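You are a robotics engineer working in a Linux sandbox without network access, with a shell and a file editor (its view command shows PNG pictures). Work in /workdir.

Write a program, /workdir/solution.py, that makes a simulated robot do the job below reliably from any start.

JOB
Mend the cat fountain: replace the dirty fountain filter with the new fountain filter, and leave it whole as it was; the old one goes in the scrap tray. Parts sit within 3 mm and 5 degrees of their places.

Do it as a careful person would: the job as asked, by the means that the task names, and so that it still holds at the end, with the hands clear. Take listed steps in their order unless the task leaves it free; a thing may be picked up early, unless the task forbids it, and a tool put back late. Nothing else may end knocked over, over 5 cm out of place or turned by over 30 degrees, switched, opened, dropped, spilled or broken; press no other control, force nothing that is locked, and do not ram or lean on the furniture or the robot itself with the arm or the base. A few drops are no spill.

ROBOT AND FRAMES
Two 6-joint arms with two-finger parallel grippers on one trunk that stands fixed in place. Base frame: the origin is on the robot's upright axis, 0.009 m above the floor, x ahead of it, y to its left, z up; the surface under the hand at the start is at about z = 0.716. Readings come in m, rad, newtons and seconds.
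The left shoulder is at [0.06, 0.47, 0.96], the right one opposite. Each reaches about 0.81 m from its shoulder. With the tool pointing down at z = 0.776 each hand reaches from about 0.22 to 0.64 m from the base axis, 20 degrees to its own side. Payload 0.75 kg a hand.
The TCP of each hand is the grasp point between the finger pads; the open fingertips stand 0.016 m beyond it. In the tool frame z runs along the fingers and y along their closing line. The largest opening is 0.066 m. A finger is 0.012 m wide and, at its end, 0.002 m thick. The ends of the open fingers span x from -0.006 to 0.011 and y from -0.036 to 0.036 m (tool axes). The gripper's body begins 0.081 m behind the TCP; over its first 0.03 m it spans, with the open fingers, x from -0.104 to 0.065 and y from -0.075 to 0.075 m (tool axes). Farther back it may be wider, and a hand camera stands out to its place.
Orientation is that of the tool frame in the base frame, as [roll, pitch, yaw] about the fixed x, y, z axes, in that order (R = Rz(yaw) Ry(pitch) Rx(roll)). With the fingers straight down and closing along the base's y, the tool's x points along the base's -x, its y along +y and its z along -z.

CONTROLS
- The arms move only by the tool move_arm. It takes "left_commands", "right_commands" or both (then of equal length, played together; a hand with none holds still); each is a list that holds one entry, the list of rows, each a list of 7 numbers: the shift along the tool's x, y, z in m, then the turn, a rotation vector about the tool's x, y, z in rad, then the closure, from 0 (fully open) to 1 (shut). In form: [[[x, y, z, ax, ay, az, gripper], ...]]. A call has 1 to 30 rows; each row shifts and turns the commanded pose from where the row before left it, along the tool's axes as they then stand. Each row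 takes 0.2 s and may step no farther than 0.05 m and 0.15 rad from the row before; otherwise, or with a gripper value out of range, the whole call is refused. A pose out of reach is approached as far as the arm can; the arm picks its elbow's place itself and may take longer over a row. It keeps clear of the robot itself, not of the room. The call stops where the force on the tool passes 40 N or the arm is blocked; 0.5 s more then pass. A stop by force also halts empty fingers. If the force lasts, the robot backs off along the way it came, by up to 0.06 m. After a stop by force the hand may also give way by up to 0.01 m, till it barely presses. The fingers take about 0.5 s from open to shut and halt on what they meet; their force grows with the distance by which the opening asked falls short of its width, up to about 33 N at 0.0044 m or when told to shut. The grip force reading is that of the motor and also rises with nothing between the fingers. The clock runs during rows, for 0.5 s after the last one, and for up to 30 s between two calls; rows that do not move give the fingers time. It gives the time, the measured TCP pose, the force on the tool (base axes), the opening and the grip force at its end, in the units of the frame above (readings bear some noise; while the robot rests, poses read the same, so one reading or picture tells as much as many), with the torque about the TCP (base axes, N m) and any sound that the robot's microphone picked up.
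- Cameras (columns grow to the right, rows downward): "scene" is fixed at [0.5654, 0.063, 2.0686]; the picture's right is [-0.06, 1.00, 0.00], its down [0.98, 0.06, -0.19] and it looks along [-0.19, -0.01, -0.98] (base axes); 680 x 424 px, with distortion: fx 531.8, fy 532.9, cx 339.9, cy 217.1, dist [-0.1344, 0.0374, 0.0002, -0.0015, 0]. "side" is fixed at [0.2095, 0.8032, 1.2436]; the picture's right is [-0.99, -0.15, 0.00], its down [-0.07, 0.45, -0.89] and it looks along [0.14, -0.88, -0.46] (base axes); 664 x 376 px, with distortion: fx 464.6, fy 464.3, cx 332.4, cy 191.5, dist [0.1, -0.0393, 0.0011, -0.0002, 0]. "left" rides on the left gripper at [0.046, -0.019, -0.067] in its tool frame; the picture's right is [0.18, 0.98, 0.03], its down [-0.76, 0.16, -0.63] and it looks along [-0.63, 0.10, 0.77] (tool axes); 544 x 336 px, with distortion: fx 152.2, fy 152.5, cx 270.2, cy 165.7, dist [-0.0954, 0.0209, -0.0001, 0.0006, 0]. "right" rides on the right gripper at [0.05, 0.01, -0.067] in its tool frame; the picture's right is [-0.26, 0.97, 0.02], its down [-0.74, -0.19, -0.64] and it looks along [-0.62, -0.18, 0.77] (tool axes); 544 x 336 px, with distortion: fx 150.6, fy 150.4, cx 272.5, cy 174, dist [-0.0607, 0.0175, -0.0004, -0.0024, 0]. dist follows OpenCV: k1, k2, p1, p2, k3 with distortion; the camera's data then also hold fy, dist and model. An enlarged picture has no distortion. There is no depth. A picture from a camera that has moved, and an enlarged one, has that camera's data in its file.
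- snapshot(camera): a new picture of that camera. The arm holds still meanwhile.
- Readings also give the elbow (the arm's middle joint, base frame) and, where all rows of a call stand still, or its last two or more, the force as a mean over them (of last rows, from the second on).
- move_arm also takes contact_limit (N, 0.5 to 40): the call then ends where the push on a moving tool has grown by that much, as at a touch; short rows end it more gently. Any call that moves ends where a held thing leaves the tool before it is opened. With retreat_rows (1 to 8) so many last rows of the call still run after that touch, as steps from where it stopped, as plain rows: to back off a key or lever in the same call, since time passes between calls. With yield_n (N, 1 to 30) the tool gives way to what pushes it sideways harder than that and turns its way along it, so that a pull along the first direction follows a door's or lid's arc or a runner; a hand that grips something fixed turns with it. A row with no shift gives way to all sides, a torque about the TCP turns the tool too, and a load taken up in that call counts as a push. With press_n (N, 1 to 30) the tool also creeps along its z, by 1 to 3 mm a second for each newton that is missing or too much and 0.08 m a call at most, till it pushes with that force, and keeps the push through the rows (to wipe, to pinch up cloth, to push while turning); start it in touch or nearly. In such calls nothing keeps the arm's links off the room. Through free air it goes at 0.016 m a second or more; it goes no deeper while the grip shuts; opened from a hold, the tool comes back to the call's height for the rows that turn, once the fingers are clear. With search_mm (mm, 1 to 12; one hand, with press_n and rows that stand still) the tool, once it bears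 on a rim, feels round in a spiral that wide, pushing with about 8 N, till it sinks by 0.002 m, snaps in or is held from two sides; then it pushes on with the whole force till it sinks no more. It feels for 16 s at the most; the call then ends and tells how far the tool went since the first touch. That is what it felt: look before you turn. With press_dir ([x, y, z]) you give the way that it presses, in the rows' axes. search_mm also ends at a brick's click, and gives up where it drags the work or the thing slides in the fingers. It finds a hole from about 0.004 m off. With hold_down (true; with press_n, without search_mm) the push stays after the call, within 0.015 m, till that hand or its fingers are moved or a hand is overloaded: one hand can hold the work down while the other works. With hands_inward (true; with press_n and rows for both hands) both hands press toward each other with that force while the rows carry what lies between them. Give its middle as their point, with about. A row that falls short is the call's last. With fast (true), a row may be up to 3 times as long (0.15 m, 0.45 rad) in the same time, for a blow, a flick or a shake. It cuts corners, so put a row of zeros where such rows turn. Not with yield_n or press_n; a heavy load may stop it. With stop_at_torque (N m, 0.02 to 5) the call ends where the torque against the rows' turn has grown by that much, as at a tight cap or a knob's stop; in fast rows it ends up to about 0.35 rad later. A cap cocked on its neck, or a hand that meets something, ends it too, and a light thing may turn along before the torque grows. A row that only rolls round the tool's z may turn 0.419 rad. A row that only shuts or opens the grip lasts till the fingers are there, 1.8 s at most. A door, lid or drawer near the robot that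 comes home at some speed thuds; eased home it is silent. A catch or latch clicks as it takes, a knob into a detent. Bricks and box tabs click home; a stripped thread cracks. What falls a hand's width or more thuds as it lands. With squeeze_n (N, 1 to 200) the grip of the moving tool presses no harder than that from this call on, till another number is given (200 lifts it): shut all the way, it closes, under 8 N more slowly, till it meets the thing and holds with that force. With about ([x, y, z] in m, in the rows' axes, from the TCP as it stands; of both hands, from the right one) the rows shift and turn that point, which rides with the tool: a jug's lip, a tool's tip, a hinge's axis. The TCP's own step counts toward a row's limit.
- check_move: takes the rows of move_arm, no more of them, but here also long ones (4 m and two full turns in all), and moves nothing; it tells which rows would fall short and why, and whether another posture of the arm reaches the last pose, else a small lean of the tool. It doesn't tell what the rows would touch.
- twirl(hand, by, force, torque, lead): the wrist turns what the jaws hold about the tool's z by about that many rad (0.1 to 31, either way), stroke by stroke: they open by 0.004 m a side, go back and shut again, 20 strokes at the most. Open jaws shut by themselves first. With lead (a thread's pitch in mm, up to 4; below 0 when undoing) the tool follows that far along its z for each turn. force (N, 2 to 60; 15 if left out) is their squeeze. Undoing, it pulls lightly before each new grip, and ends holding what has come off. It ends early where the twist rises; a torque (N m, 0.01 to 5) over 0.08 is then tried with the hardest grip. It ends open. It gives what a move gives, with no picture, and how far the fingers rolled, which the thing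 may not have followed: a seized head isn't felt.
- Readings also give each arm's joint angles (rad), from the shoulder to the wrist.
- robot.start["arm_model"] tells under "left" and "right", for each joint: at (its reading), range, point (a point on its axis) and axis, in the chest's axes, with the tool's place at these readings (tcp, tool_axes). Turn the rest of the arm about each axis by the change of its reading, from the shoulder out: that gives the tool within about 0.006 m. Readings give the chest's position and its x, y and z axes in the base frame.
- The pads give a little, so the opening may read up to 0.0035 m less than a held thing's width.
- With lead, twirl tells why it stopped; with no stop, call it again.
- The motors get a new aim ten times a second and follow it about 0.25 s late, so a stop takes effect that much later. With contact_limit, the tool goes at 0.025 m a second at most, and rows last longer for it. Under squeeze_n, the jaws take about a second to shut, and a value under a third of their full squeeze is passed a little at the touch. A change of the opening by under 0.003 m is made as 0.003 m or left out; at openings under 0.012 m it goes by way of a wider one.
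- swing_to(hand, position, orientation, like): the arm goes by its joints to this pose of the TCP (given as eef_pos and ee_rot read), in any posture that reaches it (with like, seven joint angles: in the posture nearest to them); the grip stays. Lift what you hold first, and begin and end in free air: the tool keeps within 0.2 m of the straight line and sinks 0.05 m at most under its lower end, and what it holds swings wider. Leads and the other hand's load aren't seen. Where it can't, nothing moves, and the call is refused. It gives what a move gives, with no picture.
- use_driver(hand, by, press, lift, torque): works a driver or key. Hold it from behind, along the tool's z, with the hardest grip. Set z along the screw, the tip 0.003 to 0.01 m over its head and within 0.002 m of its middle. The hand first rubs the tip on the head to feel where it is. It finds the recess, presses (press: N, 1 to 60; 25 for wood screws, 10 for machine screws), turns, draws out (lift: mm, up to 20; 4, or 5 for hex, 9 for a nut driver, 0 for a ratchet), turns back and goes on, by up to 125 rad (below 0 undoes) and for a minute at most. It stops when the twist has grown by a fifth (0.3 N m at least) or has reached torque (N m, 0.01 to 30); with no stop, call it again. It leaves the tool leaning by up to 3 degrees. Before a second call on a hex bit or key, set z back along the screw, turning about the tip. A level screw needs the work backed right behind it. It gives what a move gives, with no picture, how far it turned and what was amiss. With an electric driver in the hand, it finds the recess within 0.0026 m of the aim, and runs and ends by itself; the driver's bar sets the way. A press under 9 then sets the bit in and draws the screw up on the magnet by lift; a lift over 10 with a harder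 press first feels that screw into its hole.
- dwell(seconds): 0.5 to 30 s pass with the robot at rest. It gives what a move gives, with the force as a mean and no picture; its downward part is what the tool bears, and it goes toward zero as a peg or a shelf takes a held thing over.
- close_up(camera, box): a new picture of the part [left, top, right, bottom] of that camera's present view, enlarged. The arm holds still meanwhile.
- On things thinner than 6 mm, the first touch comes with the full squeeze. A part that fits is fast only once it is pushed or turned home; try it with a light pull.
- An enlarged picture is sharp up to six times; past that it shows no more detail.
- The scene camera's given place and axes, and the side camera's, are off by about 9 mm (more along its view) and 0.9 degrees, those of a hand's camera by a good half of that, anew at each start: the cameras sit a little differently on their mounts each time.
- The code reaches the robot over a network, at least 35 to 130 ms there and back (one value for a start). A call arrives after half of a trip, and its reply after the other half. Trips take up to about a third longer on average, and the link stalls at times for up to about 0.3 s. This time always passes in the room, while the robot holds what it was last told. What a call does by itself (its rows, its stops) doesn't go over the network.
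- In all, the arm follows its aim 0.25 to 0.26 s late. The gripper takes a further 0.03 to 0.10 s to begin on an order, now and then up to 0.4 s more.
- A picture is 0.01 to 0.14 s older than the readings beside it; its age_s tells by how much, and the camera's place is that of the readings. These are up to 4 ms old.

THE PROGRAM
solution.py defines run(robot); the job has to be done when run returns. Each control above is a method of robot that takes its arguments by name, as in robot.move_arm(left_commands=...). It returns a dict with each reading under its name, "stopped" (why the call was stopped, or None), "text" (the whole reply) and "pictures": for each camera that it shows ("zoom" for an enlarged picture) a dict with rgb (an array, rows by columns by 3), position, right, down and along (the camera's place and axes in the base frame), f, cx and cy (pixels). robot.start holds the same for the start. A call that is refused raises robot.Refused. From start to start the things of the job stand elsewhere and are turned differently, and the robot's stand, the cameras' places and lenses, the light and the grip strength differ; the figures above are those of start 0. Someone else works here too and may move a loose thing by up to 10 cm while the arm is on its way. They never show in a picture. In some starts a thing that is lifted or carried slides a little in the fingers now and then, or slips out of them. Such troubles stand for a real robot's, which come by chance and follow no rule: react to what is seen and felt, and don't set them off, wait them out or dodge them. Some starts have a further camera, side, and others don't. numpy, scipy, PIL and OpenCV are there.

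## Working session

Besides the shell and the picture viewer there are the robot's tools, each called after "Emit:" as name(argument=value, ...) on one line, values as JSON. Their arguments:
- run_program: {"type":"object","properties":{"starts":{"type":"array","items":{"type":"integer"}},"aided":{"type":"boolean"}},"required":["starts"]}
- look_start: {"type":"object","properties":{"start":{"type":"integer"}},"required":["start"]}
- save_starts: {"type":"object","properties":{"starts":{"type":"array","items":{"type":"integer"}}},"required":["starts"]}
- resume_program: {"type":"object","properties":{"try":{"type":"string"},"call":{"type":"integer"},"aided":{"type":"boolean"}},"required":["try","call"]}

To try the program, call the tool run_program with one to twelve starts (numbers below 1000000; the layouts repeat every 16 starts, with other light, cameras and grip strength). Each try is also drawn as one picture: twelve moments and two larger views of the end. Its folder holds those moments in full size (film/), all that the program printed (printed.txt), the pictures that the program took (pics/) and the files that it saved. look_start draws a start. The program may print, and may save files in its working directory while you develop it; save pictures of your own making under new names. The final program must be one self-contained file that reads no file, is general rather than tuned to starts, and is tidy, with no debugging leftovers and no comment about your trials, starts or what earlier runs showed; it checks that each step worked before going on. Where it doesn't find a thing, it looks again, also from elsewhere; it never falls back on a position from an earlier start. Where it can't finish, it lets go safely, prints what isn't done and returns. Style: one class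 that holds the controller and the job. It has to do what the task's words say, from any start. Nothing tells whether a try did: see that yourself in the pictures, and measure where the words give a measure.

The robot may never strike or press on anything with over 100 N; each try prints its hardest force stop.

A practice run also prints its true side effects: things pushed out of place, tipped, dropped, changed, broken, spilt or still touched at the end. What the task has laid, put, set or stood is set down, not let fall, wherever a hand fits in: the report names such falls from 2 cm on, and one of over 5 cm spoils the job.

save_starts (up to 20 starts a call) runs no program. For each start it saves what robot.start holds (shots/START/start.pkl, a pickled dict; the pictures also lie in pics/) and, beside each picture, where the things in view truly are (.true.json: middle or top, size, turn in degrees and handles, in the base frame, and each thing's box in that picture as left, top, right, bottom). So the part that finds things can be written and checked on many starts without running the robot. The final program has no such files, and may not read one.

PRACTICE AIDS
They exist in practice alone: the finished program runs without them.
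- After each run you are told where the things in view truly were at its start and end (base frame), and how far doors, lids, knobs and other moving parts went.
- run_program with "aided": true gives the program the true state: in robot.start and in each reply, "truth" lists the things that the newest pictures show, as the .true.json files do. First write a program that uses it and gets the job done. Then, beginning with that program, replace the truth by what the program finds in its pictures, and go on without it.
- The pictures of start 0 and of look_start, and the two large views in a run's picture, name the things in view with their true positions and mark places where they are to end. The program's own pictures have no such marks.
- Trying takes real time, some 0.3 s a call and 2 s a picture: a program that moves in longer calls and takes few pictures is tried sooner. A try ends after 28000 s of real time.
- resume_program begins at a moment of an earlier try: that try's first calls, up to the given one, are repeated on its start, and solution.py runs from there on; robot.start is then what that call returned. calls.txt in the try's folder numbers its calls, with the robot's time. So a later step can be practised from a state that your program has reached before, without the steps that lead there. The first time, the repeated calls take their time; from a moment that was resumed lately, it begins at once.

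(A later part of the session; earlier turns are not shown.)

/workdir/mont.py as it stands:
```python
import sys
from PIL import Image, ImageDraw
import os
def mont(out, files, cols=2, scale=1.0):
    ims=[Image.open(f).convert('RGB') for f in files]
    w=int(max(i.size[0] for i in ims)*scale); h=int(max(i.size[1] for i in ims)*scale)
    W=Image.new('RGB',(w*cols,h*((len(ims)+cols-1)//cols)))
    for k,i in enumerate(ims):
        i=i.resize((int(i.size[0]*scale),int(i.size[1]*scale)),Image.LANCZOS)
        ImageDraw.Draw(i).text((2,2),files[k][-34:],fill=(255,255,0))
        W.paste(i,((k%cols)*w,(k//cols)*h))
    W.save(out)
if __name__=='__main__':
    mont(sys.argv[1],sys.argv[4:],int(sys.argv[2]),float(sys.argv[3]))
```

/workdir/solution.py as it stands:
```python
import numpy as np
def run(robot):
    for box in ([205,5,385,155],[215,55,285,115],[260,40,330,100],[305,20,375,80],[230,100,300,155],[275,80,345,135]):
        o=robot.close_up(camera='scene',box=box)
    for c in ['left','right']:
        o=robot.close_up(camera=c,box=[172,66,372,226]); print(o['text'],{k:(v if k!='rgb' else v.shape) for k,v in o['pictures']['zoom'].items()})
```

View /workdir/v/a.png

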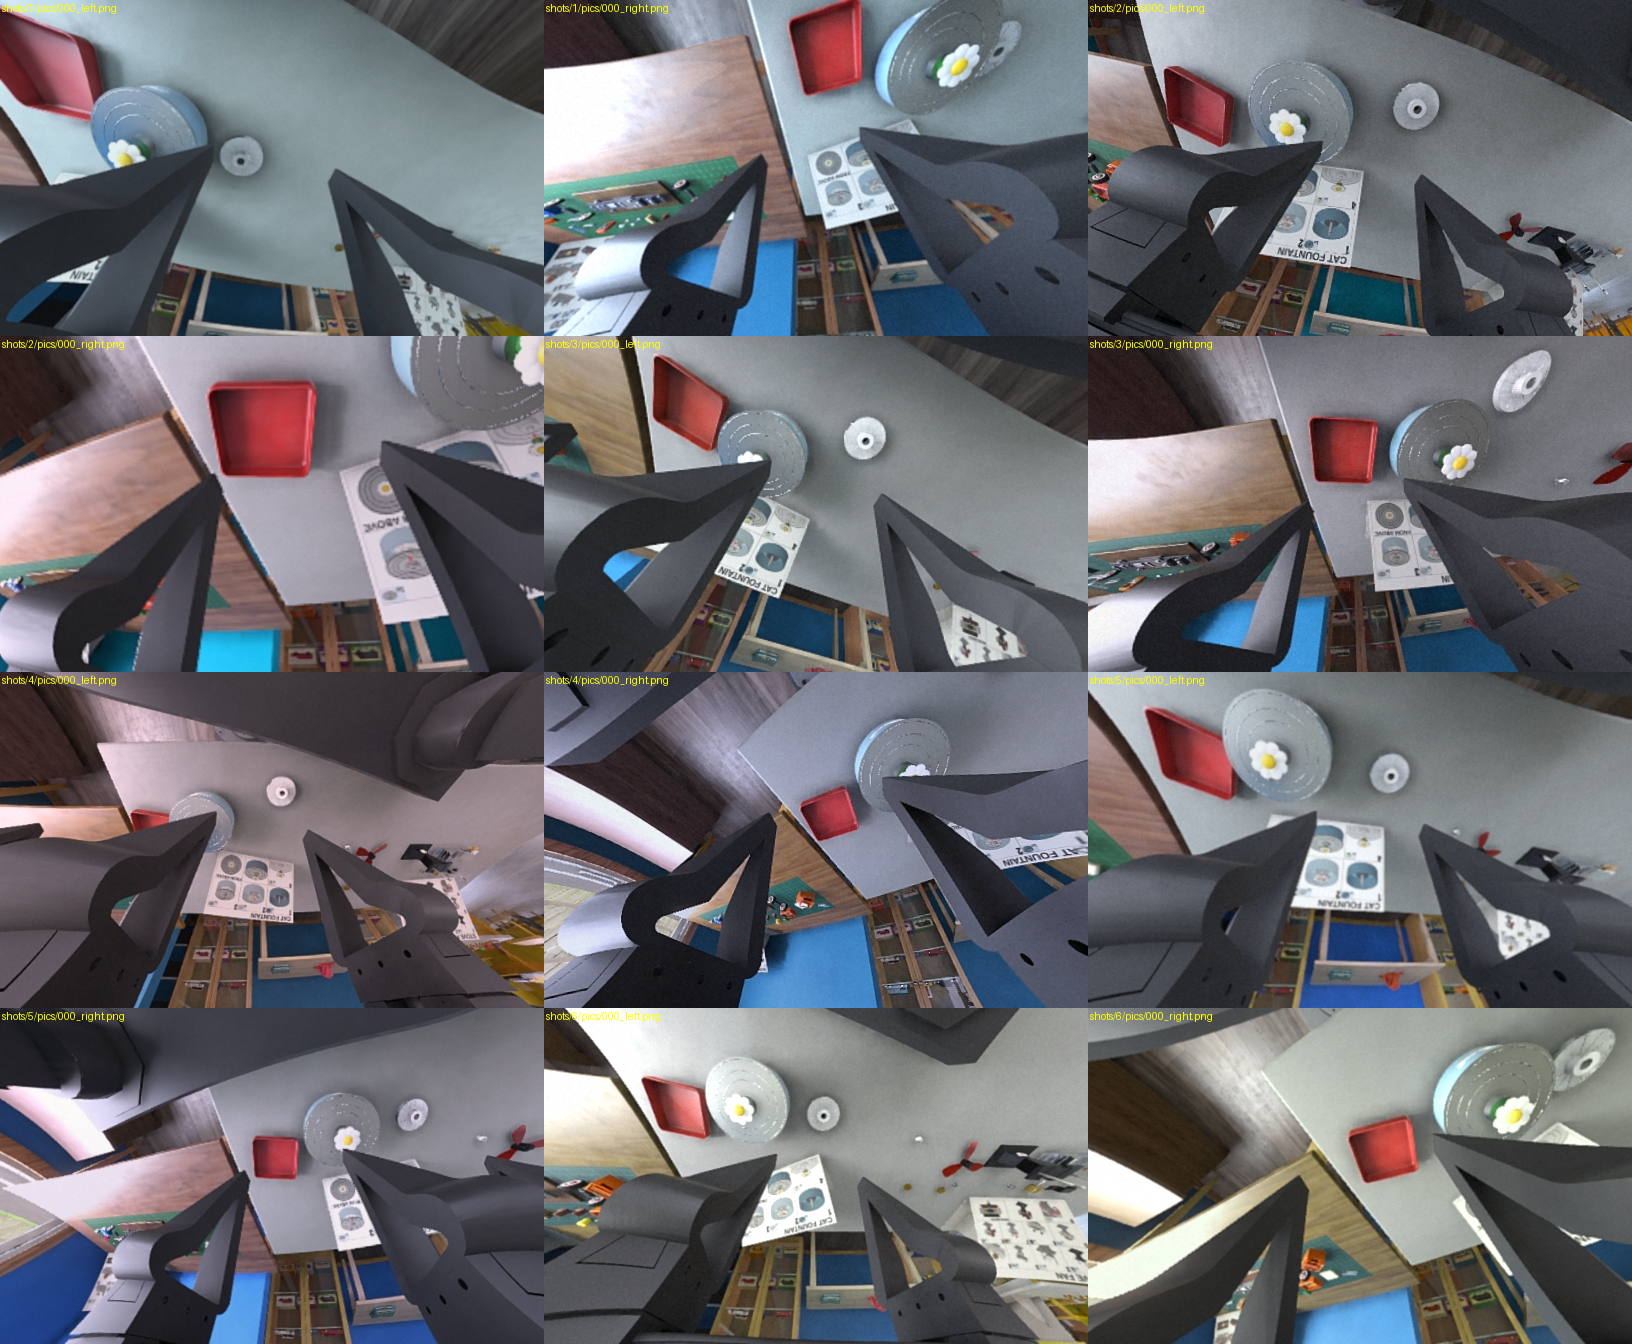

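```bash
cd /workdir && cat > base0.py <<'EOF'
import numpy as np, pickle, cv2
from scipy.spatial.transform import Rotation as Ro
np.set_printoptions(precision=4,suppress=True,linewidth=200)
def rv(v): return Ro.from_rotvec(v).as_matrix()
def lg(R): return Ro.from_matrix(R).as_rotvec()
def att(az,lean):
    """camera side (+x) toward az, fingers leaning toward az"""
    a=np.array([np.cos(az),np.sin(az),0]); up=np.array([0,0,1.])
    z=a*np.sin(lean)-up*np.cos(lean); x=a*np.cos(lean)+up*np.sin(lean)
    return np.column_stack([x,np.cross(z,x),z])
class B:
    def __init__(s,robot):
        s.r=robot; s.o=dict(robot.start); s.log=[]
        s.cmd={h:s.pose(h) for h in('left','right')}; s.g={'left':0,'right':0}
        s.T={}
        s.note('start',robot.start)
    def note(s,tag,o):
        s.o.update(o)
        if 'truth' in o:
            t=o['truth']; t=t['things'] if isinstance(t,dict) else t
            s.T.update({k['name']:k for k in t})
        s.log.append(dict(tag=tag,o={k:v for k,v in s.o.items() if k not in('pictures','truth')},pics=o.get('pictures'),truth=o.get('truth'),cmd=dict(s.cmd)))
        return o
    def save(s): pickle.dump(s.log,open('log.pkl','wb'))
    def pose(s,h): return np.array(s.o[h+'_eef_pos']),Ro.from_euler('xyz',s.o[h+'_ee_rot']).as_matrix()
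    def show(s,tag,h):
        p,R=s.pose(h); c,C=s.cmd[h]
        print(tag,'t',s.o['time'],'p',p,'err',np.round((p-c)*1e3,1),np.round(np.degrees(lg(R@C.T)),1),'F',s.o[h+'_contact_force'],'w',s.o[h+'_gripper_width'],s.o[h+'_grasp_force'],'q',s.o[h+'_joint angles'],s.o['stopped'])
    def go(s,h,p,R=None,step=0.03,tag='go',still=0,**kw):
        c,C=s.cmd[h]; R=C if R is None else R; p=np.array(p,float)
        w=lg(C.T@R); n=max(1,int(np.ceil(max(np.linalg.norm(p-c)/step,np.linalg.norm(w)/0.13))))
        rows=[list((C@rv(w*i/n)).T@(p-c)/n)+list(w/n)+[s.g[h]] for i in range(n)]+[[0]*6+[s.g[h]]]*still
        for k in range(0,len(rows),30):
            o=s.r.move_arm(**{h+'_commands':[[[float(x) for x in r] for r in rows[k:k+30]]]},**kw)
        s.cmd[h]=(p,R); s.note(tag,o); s.show(tag,h); return o
    def by(s,h,d,**kw): return s.go(h,s.cmd[h][0]+d,**kw)
    def swing(s,h,p,R,**kw):
        o=s.r.swing_to(hand=h,position=[float(x) for x in p],orientation=[float(x) for x in Ro.from_matrix(R).as_euler('xyz')],**kw)
        s.cmd[h]=(np.array(p),R); s.note('swing',o); s.show('swing',h); return o
    def snap(s,c,tag='snap'): return s.note(tag,s.r.snapshot(camera=c))['pictures'][c]
    def zoom(s,c,box,tag='zoom'): return s.note(tag,s.r.close_up(camera=c,box=[int(b) for b in box]))['pictures']['zoom']
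    def zoomat(s,cam,P,r,tag='zoom'):
        p=s.log[0]['pics'][cam]
        R=np.array([p['right'],p['down'],p['along']]); q=R@(np.array(P)-p['position'])
        K=np.array([[p['f'],0,p['cx']],[0,p['fy'],p['cy']],[0,0,1]])
        uv=cv2.projectPoints(q[None],np.zeros(3),np.zeros(3),K,np.array(p['dist']))[0].ravel(); h=r/q[2]*p['f']
        H,W=p['rgb'].shape[:2]
        return s.zoom(cam,[max(0,uv[0]-h),max(0,uv[1]-h),min(W,uv[0]+h),min(H,uv[1]+h)],tag)
def run(robot):
    b=B(robot)
    try: main(b)
    finally: b.save()
EOF
cat > e1.py <<'EOF'
def main(b):
    h='right'
    F=np.array(b.T['flower spout']['centre']); sh=np.array([.06,-.47])
    az=np.arctan2(*(F[:2]-sh)[::-1])
    o=b.by(h,[0,0,0]); print(o['text'], o.keys(), o['pictures'].keys())
    b.by(h,[0,0,0]); b.by(h,[0,0,0])
    b.go('left',[0.3,0.35,1.0])
    R=att(az-0.35,np.radians(30))
    o=b.swing(h,F+[0,0,0.12],R); print(o['text'])
    b.by(h,[0,0,0]);b.by(h,[0,0,0])
    b.snap(h)
    b.go(h,F+[0,0,0.06]); b.snap(h); b.zoomat('side',F+[0,0,.08],0.15)
    for ax in range(3):
        for sg in [1]*6+[-1]*12+[1]*6:
            d=np.zeros(3); d[ax]=sg*0.002
            b.by(h,d,tag=f'ax{ax} {sg}')
    b.snap(h)
    b.g[h]=0.5; b.by(h,[0,0,0]); b.snap(h)
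    b.g[h]=1; b.by(h,[0,0,0]); b.snap(h); b.zoomat('side',b.pose(h)[0]+[0,0,.02],0.06)
    b.zoom(h,[200,100,340,200])
EOF
cat base0.py e1.py > solution.py
```

```text
(no output)
```

Emit:
run_program(starts=[5], aided=true)

```text
start 5: the program ran to its end; ended at 74 s after 90 calls; force stops 0; side effects: none; picture: runs/004_start5/film.png
truly, at the start (base frame, m): cat fountain basin middle [0.355, -0.015, 0.774], turned -110.0 degrees; new fountain filter middle [0.372, 0.199, 0.734], turned 22.0 degrees; fountain cover middle [0.355, -0.015, 0.802], turned -110.0 degrees; flower spout middle [0.355, -0.015, 0.832], turned -110.0 degrees; scrap top [0.408, -0.198, 0.724], turned -107.0 degrees; leaflet middle [0.596, 0.077, 0.816], turned -89.0 degrees; scrap tray middle [0.408, -0.198, 0.735], turned -107.0 degrees
truly, at the end (base frame, m): cat fountain basin middle [0.355, -0.015, 0.774], turned -110.0 degrees; new fountain filter middle [0.372, 0.199, 0.734], turned 22.0 degrees; fountain cover middle [0.355, -0.015, 0.802], turned -110.0 degrees; flower spout middle [0.355, -0.015, 0.832], turned -110.0 degrees; scrap top [0.408, -0.198, 0.724], turned -107.0 degrees; scrap tray middle [0.408, -0.198, 0.735], turned -107.0 degrees; leaflet middle [0.596, 0.077, 0.816], turned -89.0 degrees; nose cone middle [0.496, 0.442, 0.73], turned -120.0 degrees; three-vaned rotor middle [0.563, 0.562, 0.736], turned -124.0 degrees
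 [ 0.3545 -0.0165  0.8858] err [-0.5 -1.5 -6.2] [-0.7  0.6 -0. ] F [4.1, 6.5, 4.1] w 0.0661 0.0 q [1.07, 0.461, 0.0, 1.604, -0.347, 0.637, -2.485] None
ax2 -1 t 61.4 p [ 0.3545 -0.0166  0.8851] err [-0.5 -1.6 -4.9] [-0.5  0.6 -0.1] F [3.3, 3.4, 5.8] w 0.0661 0.2 q [1.07, 0.461, 0.0, 1.607, -0.349, 0.634, -2.482] None
ax2 -1 t 62.2 p [ 0.355  -0.0158  0.8853] err [ 0.  -0.8 -2.7] [-0.4  0.5  0. ] F [2.3, 2.8, 6.0] w 0.0661 0.0 q [1.07, 0.461, 0.0, 1.607, -0.353, 0.628, -2.478] None
ax2 -1 t 63.0 p [ 0.355  -0.0156  0.884 ] err [ 0.  -0.6 -2. ] [-0.3  0.4  0. ] F [1.9, 3.7, 6.1] w 0.0661 0.1 q [1.07, 0.463, 0.0, 1.607, -0.354, 0.623, -2.477] None
ax2 -1 t 63.9 p [ 0.3554 -0.0154  0.8824] err [ 0.4 -0.4 -1.6] [-0.3  0.4  0. ] F [2.0, 4.1, 6.4] w 0.0661 0.0 q [1.07, 0.466, 0.0, 1.609, -0.356, 0.62, -2.475] None
ax2 -1 t 64.7 p [ 0.355  -0.016   0.8798] err [ 0.  -1.  -2.2] [-0.3  0.4  0. ] F [2.9, 3.9, 6.1] w 0.0661 0.0 q [1.07, 0.469, 0.0, 1.614, -0.36, 0.613, -2.47] None
ax2 -1 t 65.5 p [ 0.355  -0.0156  0.8783] err [ 0.  -0.6 -1.7] [-0.3  0.4  0. ] F [2.1, 3.5, 5.7] w 0.0661 0.0 q [1.07, 0.473, 0.0, 1.614, -0.361, 0.609, -2.468] None
ax2 1 t 66.4 p [ 0.355  -0.0156  0.8783] err [ 0.  -0.6 -3.7] [-0.3  0.4  0. ] F [0.5, 1.2, 3.8] w 0.0661 0.1 q [1.07, 0.473, 0.0, 1.614, -0.361, 0.609, -2.468] None
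ax2 1 t 67.2 p [ 0.355  -0.0159  0.8782] err [ 0.  -0.9 -5.8] [-0.4  0.4 -0. ] F [-0.5, -0.8, 2.8] w 0.0661 0.1 q [1.07, 0.473, 0.0, 1.614, -0.361, 0.611, -2.468] None
ax2 1 t 68.0 p [ 0.3544 -0.0166  0.8777] err [-0.6 -1.6 -8.3] [-0.6  0.5 -0. ] F [0.6, 0.0, 1.0] w 0.0661 0.1 q [1.07, 0.473, 0.0, 1.614, -0.36, 0.614, -2.471] None
ax2 1 t 68.8 p [ 0.3542 -0.0176  0.8772] err [ -0.8  -2.6 -10.8] [-0.9  0.7  0. ] F [-0.8, -0.4, 0.6] w 0.0661 0.0 q [1.07, 0.473, 0.0, 1.614, -0.356, 0.62, -2.475] None
ax2 1 t 69.6 p [ 0.3539 -0.0184  0.8768] err [ -1.1  -3.4 -13.2] [-1.2  0.9 -0. ] F [-0.1, -2.3, -2.5] w 0.0661 0.1 q [1.07, 0.473, 0.0, 1.614, -0.354, 0.625, -2.477] None
ax2 1 t 70.5 p [ 0.3533 -0.0192  0.8762] err [ -1.7  -4.2 -15.8] [-1.4  1.   0. ] F [-0.7, -2.1, -2.5] w 0.0661 0.2 q [1.07, 0.473, 0.0, 1.614, -0.353, 0.63, -2.48] None
go t 72.0 p [ 0.3526 -0.0202  0.8758] err [ -2.4  -5.2 -16.2] [-1.8  1.  -0.1] F [-3.8, -8.7, -3.0] w 0.0331 0.1 q [1.072, 0.473, 0.0, 1.614, -0.356, 0.637, -2.477] None
go t 73.1 p [ 0.3521 -0.02    0.8757] err [ -2.9  -5.  -16.3] [-1.7  1.2 -0.2] F [-4.3, -6.9, -2.9] w 0.0 22.8 q [1.072, 0.473, 0.0, 1.614, -0.351, 0.637, -2.478] None
```

```bash
cd /workdir && ls runs/004_start5; sed -e 's/ w 0.06.*q / q /' runs/004_start5/printed.txt | cut -c1-200 | awk 'NR<3 || (NR>20 && NR<27) || NR>42' | sed -e 's/ p \[[^]]*\]//' -e 's/None//'
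```

```text
calls.txt
film
film.png
log.pkl
pics
printed.txt
solution.py
go t 0.8 err [0. 0. 0.] [0. 0. 0.] F [-2.8, -4.5, -2.3] q [1.047, 0.223, 0.0, 1.227, 0.0, 1.707, 1.045] 
time: 0.8
right joints allow a turn about the tool's z of: [1.92, -4.014]
chest position: [0.0, -0.0, 0.96]
chest axes: [[1.0, 0.0, 0.0], [0.0, 1.0, 0.0], [0.0, 0.0, 1.0]] dict_keys(['stopped', 'text', 'time', 'left_eef_pos', 'left_ee_rot', 'left_contact_force', 'left_mean force', 'left_torque', 'left_gripp
go t 1.6 err [0. 0. 0.] [0. 0. 0.] F [-2.6, -4.2, -2.9] q [1.047, 0.223, 0.0, 1.227, 0.0, 1.707, 1.045] 
go t 2.4 err [0. 0. 0.] [0. 0. 0.] F [-2.0, -3.3, -3.5] q [1.047, 0.223, 0.0, 1.227, 0.0, 1.707, 1.045] 
go t 4.6 err [ 1.3 -1.8 -1.3] [-0.1  0.6 -0.1] F [11.0, -6.8, 4.4] q [0.468, -0.253, 0.0, 2.049, 0.0, 1.368, 0.466] 
right_joint angles: [1.07, 0.379, 0.0, 1.51, -0.288, 0.798, -2.56]
right_elbow: [0.14, -0.3241, 1.2169]
chest position: [0.0, -0.0, 0.96]
chest axes: [[1.0, 0.0, 0.0], [0.0, 1.0, 0.0], [0.0, 0.0, 1.0]]
go t 8.9 err [ 0.1 -0.4 -3.2] [-0.3  0.5 -0.1] F [2.2, 4.2, 6.3] q [1.07, 0.379, 0.0, 1.511, -0.288, 0.796, -2.562] 
go t 9.7 err [ 0.1 -0.4 -3.2] [-0.3  0.5 -0.1] F [2.5, 4.0, 5.6] q [1.07, 0.379, 0.0, 1.511, -0.288, 0.796, -2.562] 
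go t 11.0 err [ 0.4 -0.9 -1.9] [-0.3  0.4 -0.1] F [2.9, 3.3, 6.2] q [1.068, 0.454, 0.0, 1.6, -0.347, 0.641, -2.485] 
ax0 1 t 12.1 err [-1.7 -0.9 -4.5] [-0.5  0.5 -0.1] F [-2.9, -3.2, 3.3] q [1.068, 0.459, 0.0, 1.602, -0.347, 0.637, -2.485] 
ax0 1 t 12.9 err [-2.5 -1.8 -5.5] [-0.8  0.5  0.2] F [-7.0, -9.6, 2.5] q [1.066, 0.461, 0.0, 1.602, -0.346, 0.637, -2.494] 
ax0 1 t 13.7 err [-3.4 -3.  -6.7] [-0.9  0.6  0.1] F [-7.3, -12.4, 1.1] q [1.063, 0.463, 0.0, 1.602, -0.342, 0.637, -2.499] 
ax0 1 t 14.5 err [-3.5 -4.5 -8.1] [-1.1  0.7  0.1] F [-8.6, -14.2, 1.0] q [1.058, 0.466, 0.0, 1.6, -0.339, 0.637, -2.506] 
ax0 1 t 15.3 err [-3.6 -4.  -7.8] [-0.9  0.7  0.1] F [-9.2, -15.6, 1.5] q [1.054, 0.468, 0.0, 1.595, -0.335, 0.637, -2.512] 
ax0 1 t 16.2 err [-3.7 -3.6 -7.5] [-0.9  0.8  0.1] F [-9.2, -15.0, 0.1] q [1.051, 0.469, 0.0, 1.59, -0.332, 0.637, -2.519] 
ax0 -1 t 17.0 err [-1.5 -3.6 -7.7] [-0.9  0.8  0.1] F [-6.3, -14.1, 0.8] q [1.049, 0.471, 0.0, 1.59, -0.332, 0.637, -2.519] 
ax0 -1 t 17.8 err [ 0.2 -3.4 -7.7] [-0.8  0.7 -0.1] F [-3.1, -5.9, 2.6] q [1.051, 0.471, 0.0, 1.59, -0.332, 0.637, -2.513] 
ax0 -1 t 18.6 err [ 0.2 -2.1 -7.5] [-0.7  0.7 -0.1] F [1.3, 1.2, 1.8] q [1.056, 0.471, 0.0, 1.59, -0.337, 0.637, -2.506] 
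ax0 -1 t 19.4 err [ 0.9 -2.  -8.5] [-0.9  0.7 -0.1] F [4.9, 7.0, 2.3] q [1.059, 0.471, 0.0, 1.593, -0.34, 0.637, -2.501] 
ax0 -1 t 20.2 err [ 0.5 -2.  -9.9] [-1.   0.7 -0.1] F [4.6, 7.6, 2.0] q [1.063, 0.471, 0.0, 1.597, -0.344, 0.637, -2.492] 
ax0 -1 t 21.1 err [  0.7  -1.6 -10.4] [-0.9  0.8  0. ] F [5.6, 8.2, 2.7] q [1.068, 0.471, 0.0, 1.599, -0.347, 0.637, -2.487] 
ax0 -1 t 21.9 err [  0.2  -2.3 -12.7] [-1.2  0.9 -0.2] F [6.3, 10.4, 1.0] q [1.072, 0.471, 0.0, 1.606, -0.351, 0.637, -2.478] 
ax0 -1 t 22.7 err [  0.   -2.3 -14. ] [-1.4  1.  -0.1] F [7.4, 10.7, 1.0] q [1.077, 0.471, 0.0, 1.609, -0.354, 0.637, -2.471] 
ax0 -1 t 23.5 err [  0.5  -3.1 -15.7] [-1.5  1.1 -0.1] F [6.7, 13.4, -0.2] q [1.079, 0.471, 0.0, 1.614, -0.356, 0.635, -2.468] 
ax0 -1 t 24.3 err [ -0.2  -3.5 -18. ] [-1.8  1.1 -0.2] F [8.3, 13.8, -0.3] q [1.082, 0.471, 0.0, 1.621, -0.361, 0.635, -2.459] 
ax0 -1 t 25.1 err [ -0.5  -3.4 -19.2] [-1.8  1.3 -0.1] F [7.6, 14.3, -1.2] q [1.087, 0.471, 0.0, 1.627, -0.365, 0.634, -2.45] 
ax0 -1 t 25.9 err [ -0.1  -3.6 -20.3] [-2.   1.4 -0.1] F [8.7, 16.1, -3.4] q [1.091, 0.471, 0.0, 1.63, -0.368, 0.634, -2.445] 
ax0 1 t 26.8 err [ -2.5  -3.3 -20.3] [-2.1  1.3 -0.1] F [3.7, 8.6, -4.0] q [1.093, 0.471, 0.0, 1.63, -0.368, 0.634, -2.445] 
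ax0 1 t 27.6 err [ -3.4  -4.3 -20.6] [-2.2  1.3  0.1] F [-0.5, 0.8, -4.3] q [1.089, 0.471, 0.0, 1.63, -0.367, 0.634, -2.452] 
ax0 1 t 28.4 err [ -4.4  -5.3 -20.7] [-2.2  1.4  0.1] F [-3.7, -5.1, -4.3] q [1.086, 0.471, 0.0, 1.63, -0.363, 0.634, -2.457] 
ax0 1 t 29.2 err [ -4.6  -5.4 -20.1] [-2.1  1.3  0.1] F [-3.9, -6.8, -5.0] q [1.082, 0.471, 0.0, 1.628, -0.36, 0.634, -2.464] 
ax0 1 t 30.0 err [ -4.1  -5.7 -18.8] [-2.   1.2 -0. ] F [-4.6, -7.1, -4.2] q [1.077, 0.471, 0.0, 1.625, -0.356, 0.634, -2.473] 
ax0 1 t 30.8 err [ -4.3  -5.3 -17.4] [-1.8  1.1  0.1] F [-4.7, -8.4, -4.2] q [1.073, 0.471, 0.0, 1.62, -0.353, 0.634, -2.478] 
ax1 1 t 31.6 err [ -2.7  -4.9 -14.2] [-1.4  0.9  0. ] F [-5.4, -12.0, -2.6] q [1.072, 0.471, 0.0, 1.609, -0.351, 0.635, -2.48] 
ax1 1 t 32.5 err [ -1.8  -5.7 -12.2] [-1.2  0.8  0.1] F [-7.1, -12.3, -2.2] q [1.072, 0.471, 0.0, 1.604, -0.351, 0.637, -2.48] 
ax1 1 t 33.3 err [-0.8 -5.1 -8.6] [-0.9  0.7  0. ] F [-8.4, -14.4, -0.2] q [1.073, 0.471, 0.0, 1.593, -0.351, 0.642, -2.48] 
ax1 1 t 34.1 err [-0.4 -5.  -7.6] [-0.8  0.6 -0. ] F [-7.2, -16.5, -0.5] q [1.075, 0.475, 0.0, 1.583, -0.349, 0.648, -2.48] 
ax1 1 t 34.9 err [-1.  -5.2 -7.7] [-0.9  0.6  0.1] F [-7.5, -16.6, -0.1] q [1.077, 0.478, 0.0, 1.576, -0.349, 0.651, -2.48] 
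ax1 1 t 35.7 err [-1.2 -4.7 -7.7] [-0.9  0.6  0.1] F [-7.6, -16.3, -1.4] q [1.08, 0.485, 0.0, 1.566, -0.349, 0.656, -2.48] 
ax1 -1 t 36.5 err [-1.2 -2.7 -7.7] [-0.9  0.6  0.1] F [-0.4, -0.8, 2.5] q [1.08, 0.485, 0.0, 1.566, -0.349, 0.656, -2.478] 
ax1 -1 t 37.4 err [-1.2 -1.1 -8.7] [-0.9  0.6  0.1] F [3.6, 7.5, 3.3] q [1.08, 0.485, 0.0, 1.567, -0.349, 0.654, -2.478] 
ax1 -1 t 38.2 err [ -2.3  -0.9 -10.8] [-1.1  0.8  0.2] F [4.1, 11.4, 1.7] q [1.08, 0.485, 0.0, 1.576, -0.349, 0.651, -2.478] 
ax1 -1 t 39.0 err [ -1.5  -1.4 -13.8] [-1.3  1.   0.1] F [4.9, 11.3, 0.7] q [1.077, 0.485, 0.0, 1.585, -0.349, 0.644, -2.478] 
ax1 -1 t 39.9 err [ -2.1  -2.2 -16.9] [-1.7  1.2 -0. ] F [7.0, 13.9, 0.0] q [1.075, 0.485, 0.0, 1.595, -0.351, 0.641, -2.478] 
ax1 -1 t 40.7 err [ -2.7  -2.7 -20.1] [-1.9  1.3  0. ] F [7.8, 16.7, -1.7] q [1.073, 0.485, 0.0, 1.604, -0.351, 0.637, -2.48] 
ax1 -1 t 41.5 err [ -3.2  -2.5 -22.3] [-2.1  1.4 -0. ] F [8.7, 17.7, -2.8] q [1.072, 0.485, 0.0, 1.613, -0.351, 0.634, -2.48] 
ax1 -1 t 42.3 err [ -2.3  -3.2 -22.5] [-2.2  1.5 -0. ] F [8.5, 17.5, -3.3] q [1.068, 0.48, 0.0, 1.621, -0.351, 0.63, -2.484] 
ax1 -1 t 43.1 err [ -2.5  -2.5 -22.8] [-2.2  1.5 -0.1] F [7.9, 16.8, -2.7] q [1.066, 0.478, 0.0, 1.628, -0.351, 0.627, -2.484] 
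ax1 -1 t 43.9 err [ -2.1  -3.  -22.6] [-2.1  1.4 -0. ] F [8.7, 16.6, -3.0] q [1.063, 0.471, 0.0, 1.637, -0.351, 0.62, -2.485] 
ax1 -1 t 44.8 err [ -2.4  -2.9 -21.9] [-2.1  1.4  0.1] F [8.0, 16.6, -3.5] q [1.061, 0.466, 0.0, 1.646, -0.351, 0.618, -2.485] 
ax1 -1 t 45.6 err [ -2.7  -2.5 -22.3] [-2.1  1.4 -0. ] F [7.4, 16.6, -2.9] q [1.059, 0.461, 0.0, 1.655, -0.351, 0.613, -2.487] 
ax1 1 t 46.4 err [ -2.4  -4.7 -22. ] [-2.1  1.4  0.1] F [5.0, 9.7, -5.9] q [1.059, 0.461, 0.0, 1.655, -0.351, 0.613, -2.487] 
ax1 1 t 47.2 err [ -1.9  -6.5 -21.5] [-2.1  1.4 -0. ] F [-2.5, -6.5, -7.8] q [1.059, 0.461, 0.0, 1.653, -0.351, 0.616, -2.489] 
ax1 1 t 48.3 err [ -2.3  -6.6 -19.6] [-2.   1.3  0.1] F [-3.7, -7.4, -5.2] q [1.061, 0.461, 0.0, 1.646, -0.351, 0.62, -2.489] 
ax1 1 t 49.1 err [ -2.1  -6.1 -16.8] [-1.7  1.1  0.1] F [-4.7, -9.9, -4.1] q [1.063, 0.461, 0.0, 1.637, -0.351, 0.623, -2.487] 
ax1 1 t 49.9 err [ -1.8  -6.  -14.4] [-1.4  0.9  0.1] F [-5.4, -11.3, -3.0] q [1.066, 0.461, 0.0, 1.63, -0.351, 0.625, -2.485] 
ax1 1 t 50.7 err [ -1.5  -5.2 -11.2] [-1.2  0.9  0.1] F [-6.4, -13.0, -2.0] q [1.068, 0.461, 0.0, 1.62, -0.351, 0.63, -2.485] 
ax2 1 t 51.5 err [ -1.1  -4.8 -12.3] [-1.2  0.9 -0. ] F [-6.0, -12.4, -2.2] q [1.068, 0.461, 0.0, 1.616, -0.349, 0.635, -2.485] 
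ax2 1 t 52.3 err [ -1.7  -5.4 -14.4] [-1.4  1.  -0.1] F [-4.9, -11.4, -3.5] q [1.068, 0.461, 0.0, 1.614, -0.347, 0.639, -2.485] 
ax2 1 t 53.1 err [ -1.6  -4.7 -15.2] [-1.5  1.  -0. ] F [-5.8, -10.5, -3.4] q [1.068, 0.461, 0.0, 1.609, -0.346, 0.646, -2.491] 
ax2 1 t 54.0 err [ -1.8  -5.  -17.4] [-1.6  1.1  0.1] F [-3.0, -6.2, -4.3] q [1.068, 0.461, 0.0, 1.609, -0.344, 0.648, -2.492] 
ax2 1 t 54.8 err [ -2.2  -5.9 -19.5] [-1.8  1.1 -0. ] F [-4.0, -7.7, -5.7] q [1.068, 0.461, 0.0, 1.607, -0.342, 0.654, -2.494] 
ax2 1 t 55.6 err [ -1.7  -5.5 -20.2] [-1.9  1.2 -0. ] F [-4.3, -7.9, -6.0] q [1.068, 0.461, 0.0, 1.604, -0.339, 0.66, -2.498] 
ax2 -1 t 56.4 err [ -1.7  -5.5 -18.2] [-1.9  1.2 -0. ] F [-1.7, -3.3, -3.9] q [1.068, 0.461, 0.0, 1.604, -0.339, 0.66, -2.498] 
ax2 -1 t 57.3 err [ -1.6  -5.3 -16.1] [-1.9  1.2 -0. ] F [0.1, -0.5, -1.7] q [1.068, 0.461, 0.0, 1.604, -0.339, 0.66, -2.498] 
ax2 -1 t 58.1 err [ -1.5  -4.4 -13.7] [-1.6  1.1 -0. ] F [0.0, 0.5, -0.7] q [1.068, 0.461, 0.0, 1.604, -0.34, 0.654, -2.496] 
ax2 -1 t 58.9 err [ -1.2  -3.  -10.9] [-1.2  0.9 -0.1] F [4.8, 5.8, 2.2] q [1.07, 0.461, 0.0, 1.604, -0.344, 0.648, -2.489] 
ax2 -1 t 59.7 err [-0.6 -1.9 -8.4] [-0.9  0.7 -0.1] F [2.7, 5.6, 3.1] q [1.07, 0.461, 0.0, 1.604, -0.346, 0.642, -2.487] 
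ax2 -1 t 60.6 err [-0.5 -1.5 -6.2] [-0.7  0.6 -0. ] F [4.1, 6.5, 4.1] q [1.07, 0.461, 0.0, 1.604, -0.347, 0.637, -2.485] 
ax2 -1 t 61.4 err [-0.5 -1.6 -4.9] [-0.5  0.6 -0.1] F [3.3, 3.4, 5.8] q [1.07, 0.461, 0.0, 1.607, -0.349, 0.634, -2.482] 
ax2 -1 t 62.2 err [ 0.  -0.8 -2.7] [-0.4  0.5  0. ] F [2.3, 2.8, 6.0] q [1.07, 0.461, 0.0, 1.607, -0.353, 0.628, -2.478] 
ax2 -1 t 63.0 err [ 0.  -0.6 -2. ] [-0.3  0.4  0. ] F [1.9, 3.7, 6.1] q [1.07, 0.463, 0.0, 1.607, -0.354, 0.623, -2.477] 
ax2 -1 t 63.9 err [ 0.4 -0.4 -1.6] [-0.3  0.4  0. ] F [2.0, 4.1, 6.4] q [1.07, 0.466, 0.0, 1.609, -0.356, 0.62, -2.475] 
ax2 -1 t 64.7 err [ 0.  -1.  -2.2] [-0.3  0.4  0. ] F [2.9, 3.9, 6.1] q [1.07, 0.469, 0.0, 1.614, -0.36, 0.613, -2.47] 
ax2 -1 t 65.5 err [ 0.  -0.6 -1.7] [-0.3  0.4  0. ] F [2.1, 3.5, 5.7] q [1.07, 0.473, 0.0, 1.614, -0.361, 0.609, -2.468] 
ax2 1 t 66.4 err [ 0.  -0.6 -3.7] [-0.3  0.4  0. ] F [0.5, 1.2, 3.8] q [1.07, 0.473, 0.0, 1.614, -0.361, 0.609, -2.468] 
ax2 1 t 67.2 err [ 0.  -0.9 -5.8] [-0.4  0.4 -0. ] F [-0.5, -0.8, 2.8] q [1.07, 0.473, 0.0, 1.614, -0.361, 0.611, -2.468] 
ax2 1 t 68.0 err [-0.6 -1.6 -8.3] [-0.6  0.5 -0. ] F [0.6, 0.0, 1.0] q [1.07, 0.473, 0.0, 1.614, -0.36, 0.614, -2.471] 
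ax2 1 t 68.8 err [ -0.8  -2.6 -10.8] [-0.9  0.7  0. ] F [-0.8, -0.4, 0.6] q [1.07, 0.473, 0.0, 1.614, -0.356, 0.62, -2.475] 
ax2 1 t 69.6 err [ -1.1  -3.4 -13.2] [-1.2  0.9 -0. ] F [-0.1, -2.3, -2.5] q [1.07, 0.473, 0.0, 1.614, -0.354, 0.625, -2.477] 
ax2 1 t 70.5 err [ -1.7  -4.2 -15.8] [-1.4  1.   0. ] F [-0.7, -2.1, -2.5] q [1.07, 0.473, 0.0, 1.614, -0.353, 0.63, -2.48] 
go t 72.0 err [ -2.4  -5.2 -16.2] [-1.8  1.  -0.1] F [-3.8, -8.7, -3.0] w 0.0331 0.1 q [1.072, 0.473, 0.0, 1.614, -0.356, 0.637, -2.477] 
go t 73.1 err [ -2.9  -5.  -16.3] [-1.7  1.2 -0.2] F [-4.3, -6.9, -2.9] w 0.0 22.8 q [1.072, 0.473, 0.0, 1.614, -0.351, 0.637, -2.478] 
```

```bash
cd /workdir && cat > kin.py <<'EOF'
import numpy as np
from scipy.spatial.transform import Rotation as Ro
import cv2
def rv(v): return cv2.Rodrigues(np.asarray(v,float))[0]
def lg(R): return Ro.from_matrix(R).as_rotvec()
J=[0,1,3,4,5,6]
class Kin:
    def __init__(s,start,h):
        m=start['arm_model'][h]; c=np.array(start['chest position'])
        s.at=np.array(m['at'])[J]; s.pt=np.array(m['point'])[J]+c; s.ax=np.array(m['axis'])[J]; s.ax/=np.linalg.norm(s.ax,axis=1)[:,None]
        s.p0=np.array(m['tcp'])+c; s.R0=Ro.from_matrix(np.array(m['tool_axes']).T).as_matrix(); s.rng=np.array(m['range'])[J]
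    def fk(s,q,jac=False):
        R=np.eye(3);t=np.zeros(3);A=[];P=[]
        for i in range(6):
            A.append(R@s.ax[i]);P.append(R@s.pt[i]+t)
            Q=rv(s.ax[i]*(q[i]-s.at[i])); t=t+R@(s.pt[i]-Q@s.pt[i]); R=R@Q
        p=R@s.p0+t; R=R@s.R0
        if jac: A=np.array(A); return p,R,np.hstack([np.cross(A,p-np.array(P)),A]).T
        return p,R
    def ik(s,p,R,q):
        q=np.array(q,float)
        for i in range(30):
            a,B,Jm=s.fk(q,True); e=np.r_[p-a,lg(R@B.T)]
            if np.abs(e).max()<1e-6:break
            q+=np.linalg.solve(Jm.T@Jm+1e-8*np.eye(6),Jm.T@e)
        return q
EOF
cat > an1.py <<'EOF'
import pickle,sys,numpy as np
from kin import *
import matplotlib; matplotlib.use('Agg'); import matplotlib.pyplot as plt
L=pickle.load(open(sys.argv[1],'rb')); h=sys.argv[2]
K=Kin(L[0]['o'],h); Q=[];C=[]
for l in L[int(sys.argv[3]):]:
    o=l['o']; q0=np.array(o[h+'_joint angles'])[J]
    q=K.ik(np.array(o[h+'_eef_pos']),Ro.from_euler('xyz',o[h+'_ee_rot']).as_matrix(),q0); c=K.ik(*l['cmd'][h],q0)
    Q.append(q);C.append(c)
Q=np.array(Q);C=np.array(C)
f,a=plt.subplots(3,2,figsize=(13,8))
for j in range(6):
    x=a[j%3,j//3]; x.plot((C[:,j]-C[0,j])*1e3,'.-'); x.plot((Q[:,j]-C[0,j])*1e3,'.-'); x.plot((Q[:,j]-C[:,j])*1e3,'k'); x.grid(); x.set_title(j)
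plt.tight_layout();plt.savefig('v/b.png',dpi=85)
EOF
python3 an1.py runs/004_start5/log.pkl right 9; ls runs/004_start5/pics/*.png; python3 mont.py v/a.png 3 0.9 $(ls runs/004_start5/pics/*.png | tail -8)
```

```text
runs/004_start5/pics/000_left.png
runs/004_start5/pics/000_right.png
runs/004_start5/pics/000_scene.png
runs/004_start5/pics/000_side.png
runs/004_start5/pics/009_right.png
runs/004_start5/pics/011_right.png
runs/004_start5/pics/012_zoom.png
runs/004_start5/pics/095_right.png
runs/004_start5/pics/098_right.png
runs/004_start5/pics/100_right.png
runs/004_start5/pics/101_zoom.png
runs/004_start5/pics/102_zoom.pngTraceback (most recent call last):
  File "/workdir/an1.py", line 3, in <module>
    import matplotlib; matplotlib.use('Agg'); import matplotlib.pyplot as plt
    ^^^^^^^^^^^^^^^^^
ModuleNotFoundError: No module named 'matplotlib'
```

View /workdir/v/a.png

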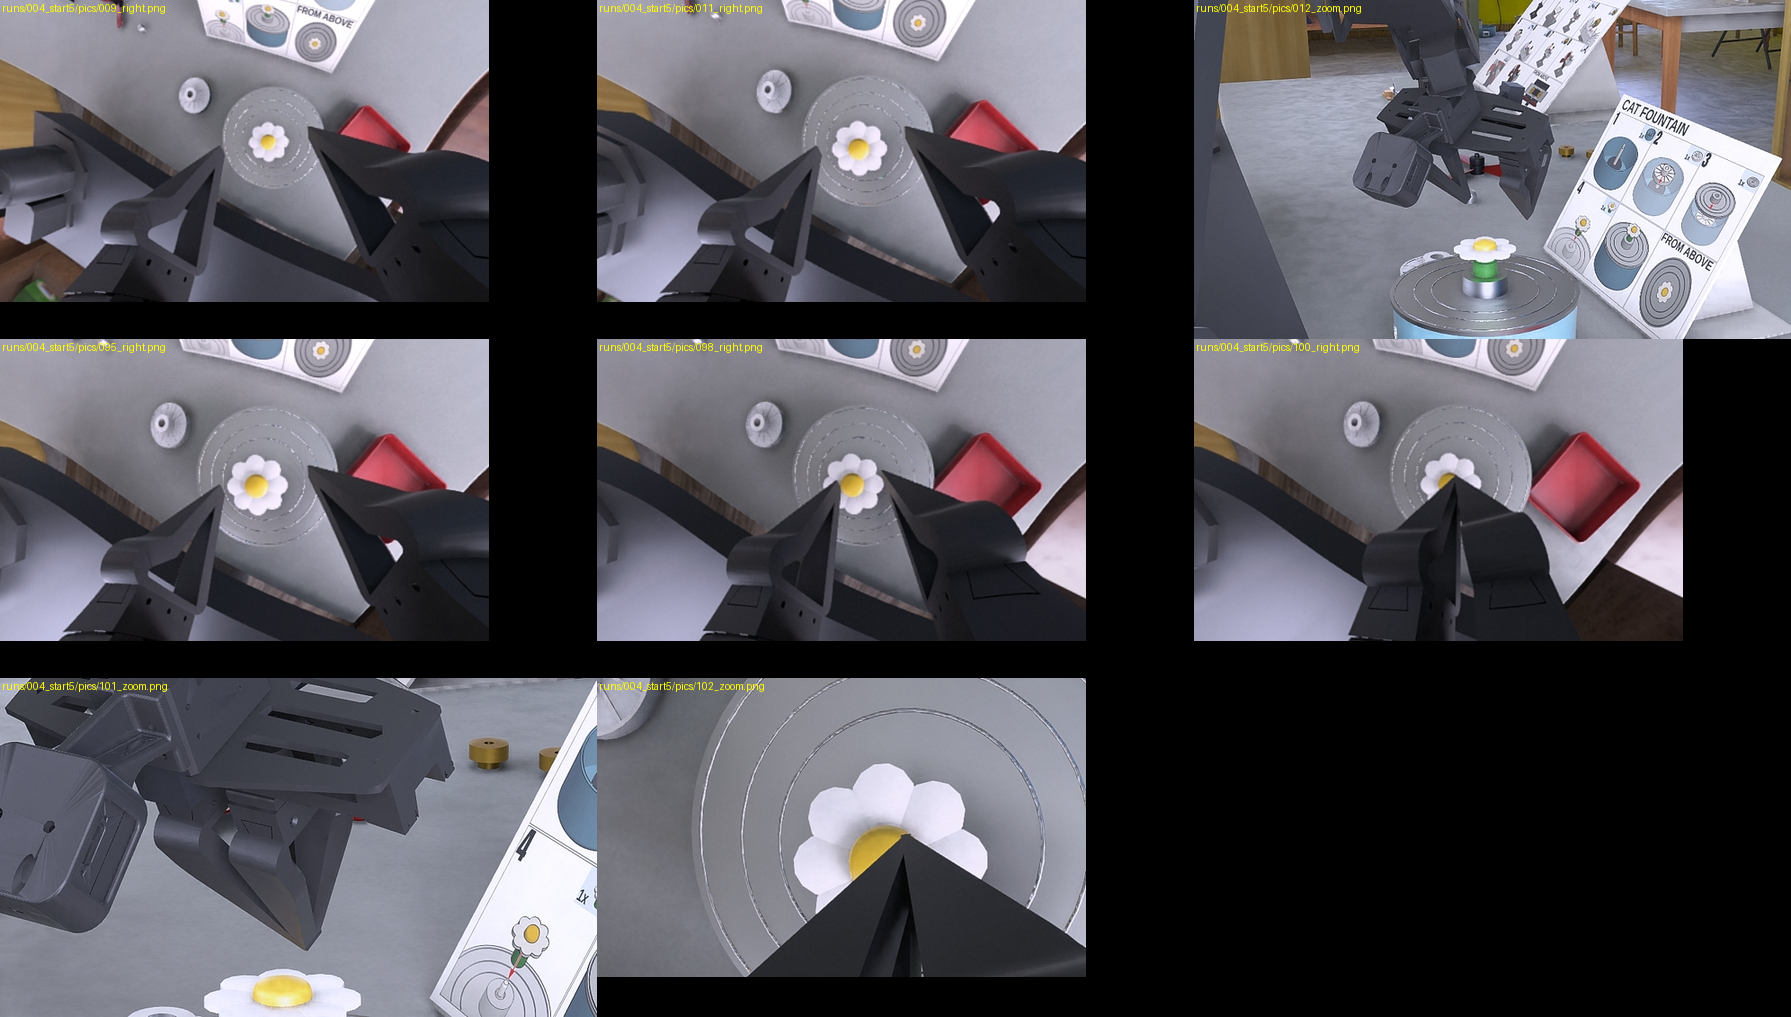

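View /workdir/v/b.png

```text
The path /workdir/v/b.png does not exist. Please provide a valid path.
```

```bash
cd /workdir && cat > plot.py <<'EOF'
import numpy as np, cv2
def panel(series,title,w=620,h=250):
    im=np.full((h,w,3),255,np.uint8); lo=min(np.nanmin(s) for s in series); hi=max(np.nanmax(s) for s in series); hi+=1e-9
    Y=lambda v:int(h-12-(v-lo)/(hi-lo)*(h-24))
    st=10**np.floor(np.log10((hi-lo)/2)); 
    if (hi-lo)/st>10: st*=2
    for g in np.arange(np.ceil(lo/st)*st,hi,st):
        cv2.line(im,(40,Y(g)),(w,Y(g)),(220,220,220),1); cv2.putText(im,f'{g:.4g}',(0,Y(g)+4),0,0.4,(0,0,0),1)
    for s,c in zip(series,[(255,0,0),(0,0,255),(0,0,0),(0,160,0),(200,0,200),(0,160,200)]):
        P=np.array([(40+i*(w-45)/max(1,len(s)-1),Y(v)) for i,v in enumerate(s) if np.isfinite(v)],np.int32); cv2.polylines(im,[P],False,c,1,cv2.LINE_AA)
        for p in P: cv2.circle(im,tuple(map(int,p)),2,c,-1)
    cv2.putText(im,str(title),(50,14),0,0.5,(0,0,0),1); return im
def save(panels,name,cols=2):
    while len(panels)%cols: panels.append(panels[0]*0)
    cv2.imwrite(name,np.vstack([np.hstack(panels[i:i+cols]) for i in range(0,len(panels),cols)]))
EOF
sed -i '/matplotlib/d;/^f,a=/,$d' an1.py; cat >> an1.py <<'EOF'
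import plot
plot.save([plot.panel([(C[:,j]-C[0,j])*1e3,(Q[:,j]-C[0,j])*1e3,(Q[:,j]-C[:,j])*1e3],j) for j in range(6)],'v/b.png')
EOF
python3 an1.py runs/004_start5/log.pkl right 9
```

```text
(no output)
```

View /workdir/v/b.png

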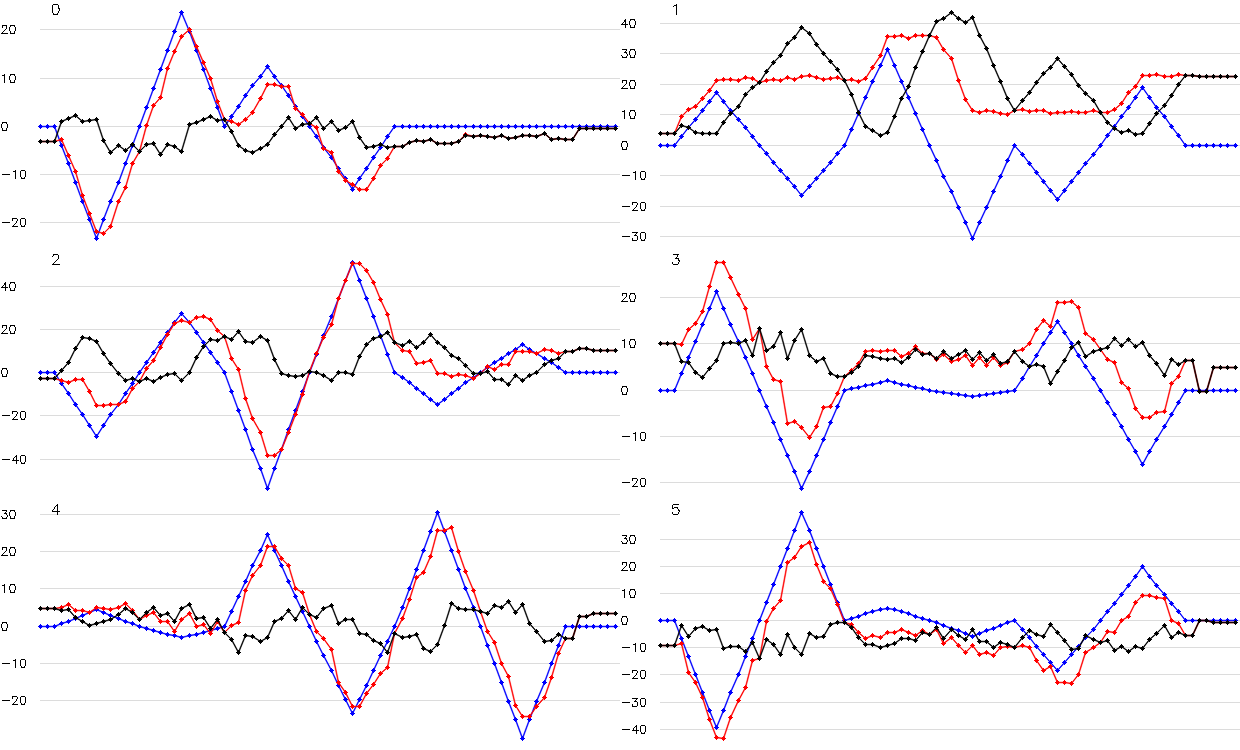

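```bash
cd /workdir && cat > e2.py <<'EOF'
def main(b):
    import builtins
    b.show=lambda *a:None
    for h,sg in (('left',1),('right',-1)):
        p,R=b.pose(h)
        b.zoomat(h,p+R@[0,0,0.005],0.045,tag='tips '+h)
    for h,sg in (('left',1),('right',-1)):
        b.go(h,[0.27,0.52*sg,1.06],att(np.pi,0))
    b.snap('scene')
    b.zoomat('scene',b.T['fountain cover']['centre'],0.12,'fountain')
EOF
cat base0.py e2.py > solution.py
```

```text
(no output)
```

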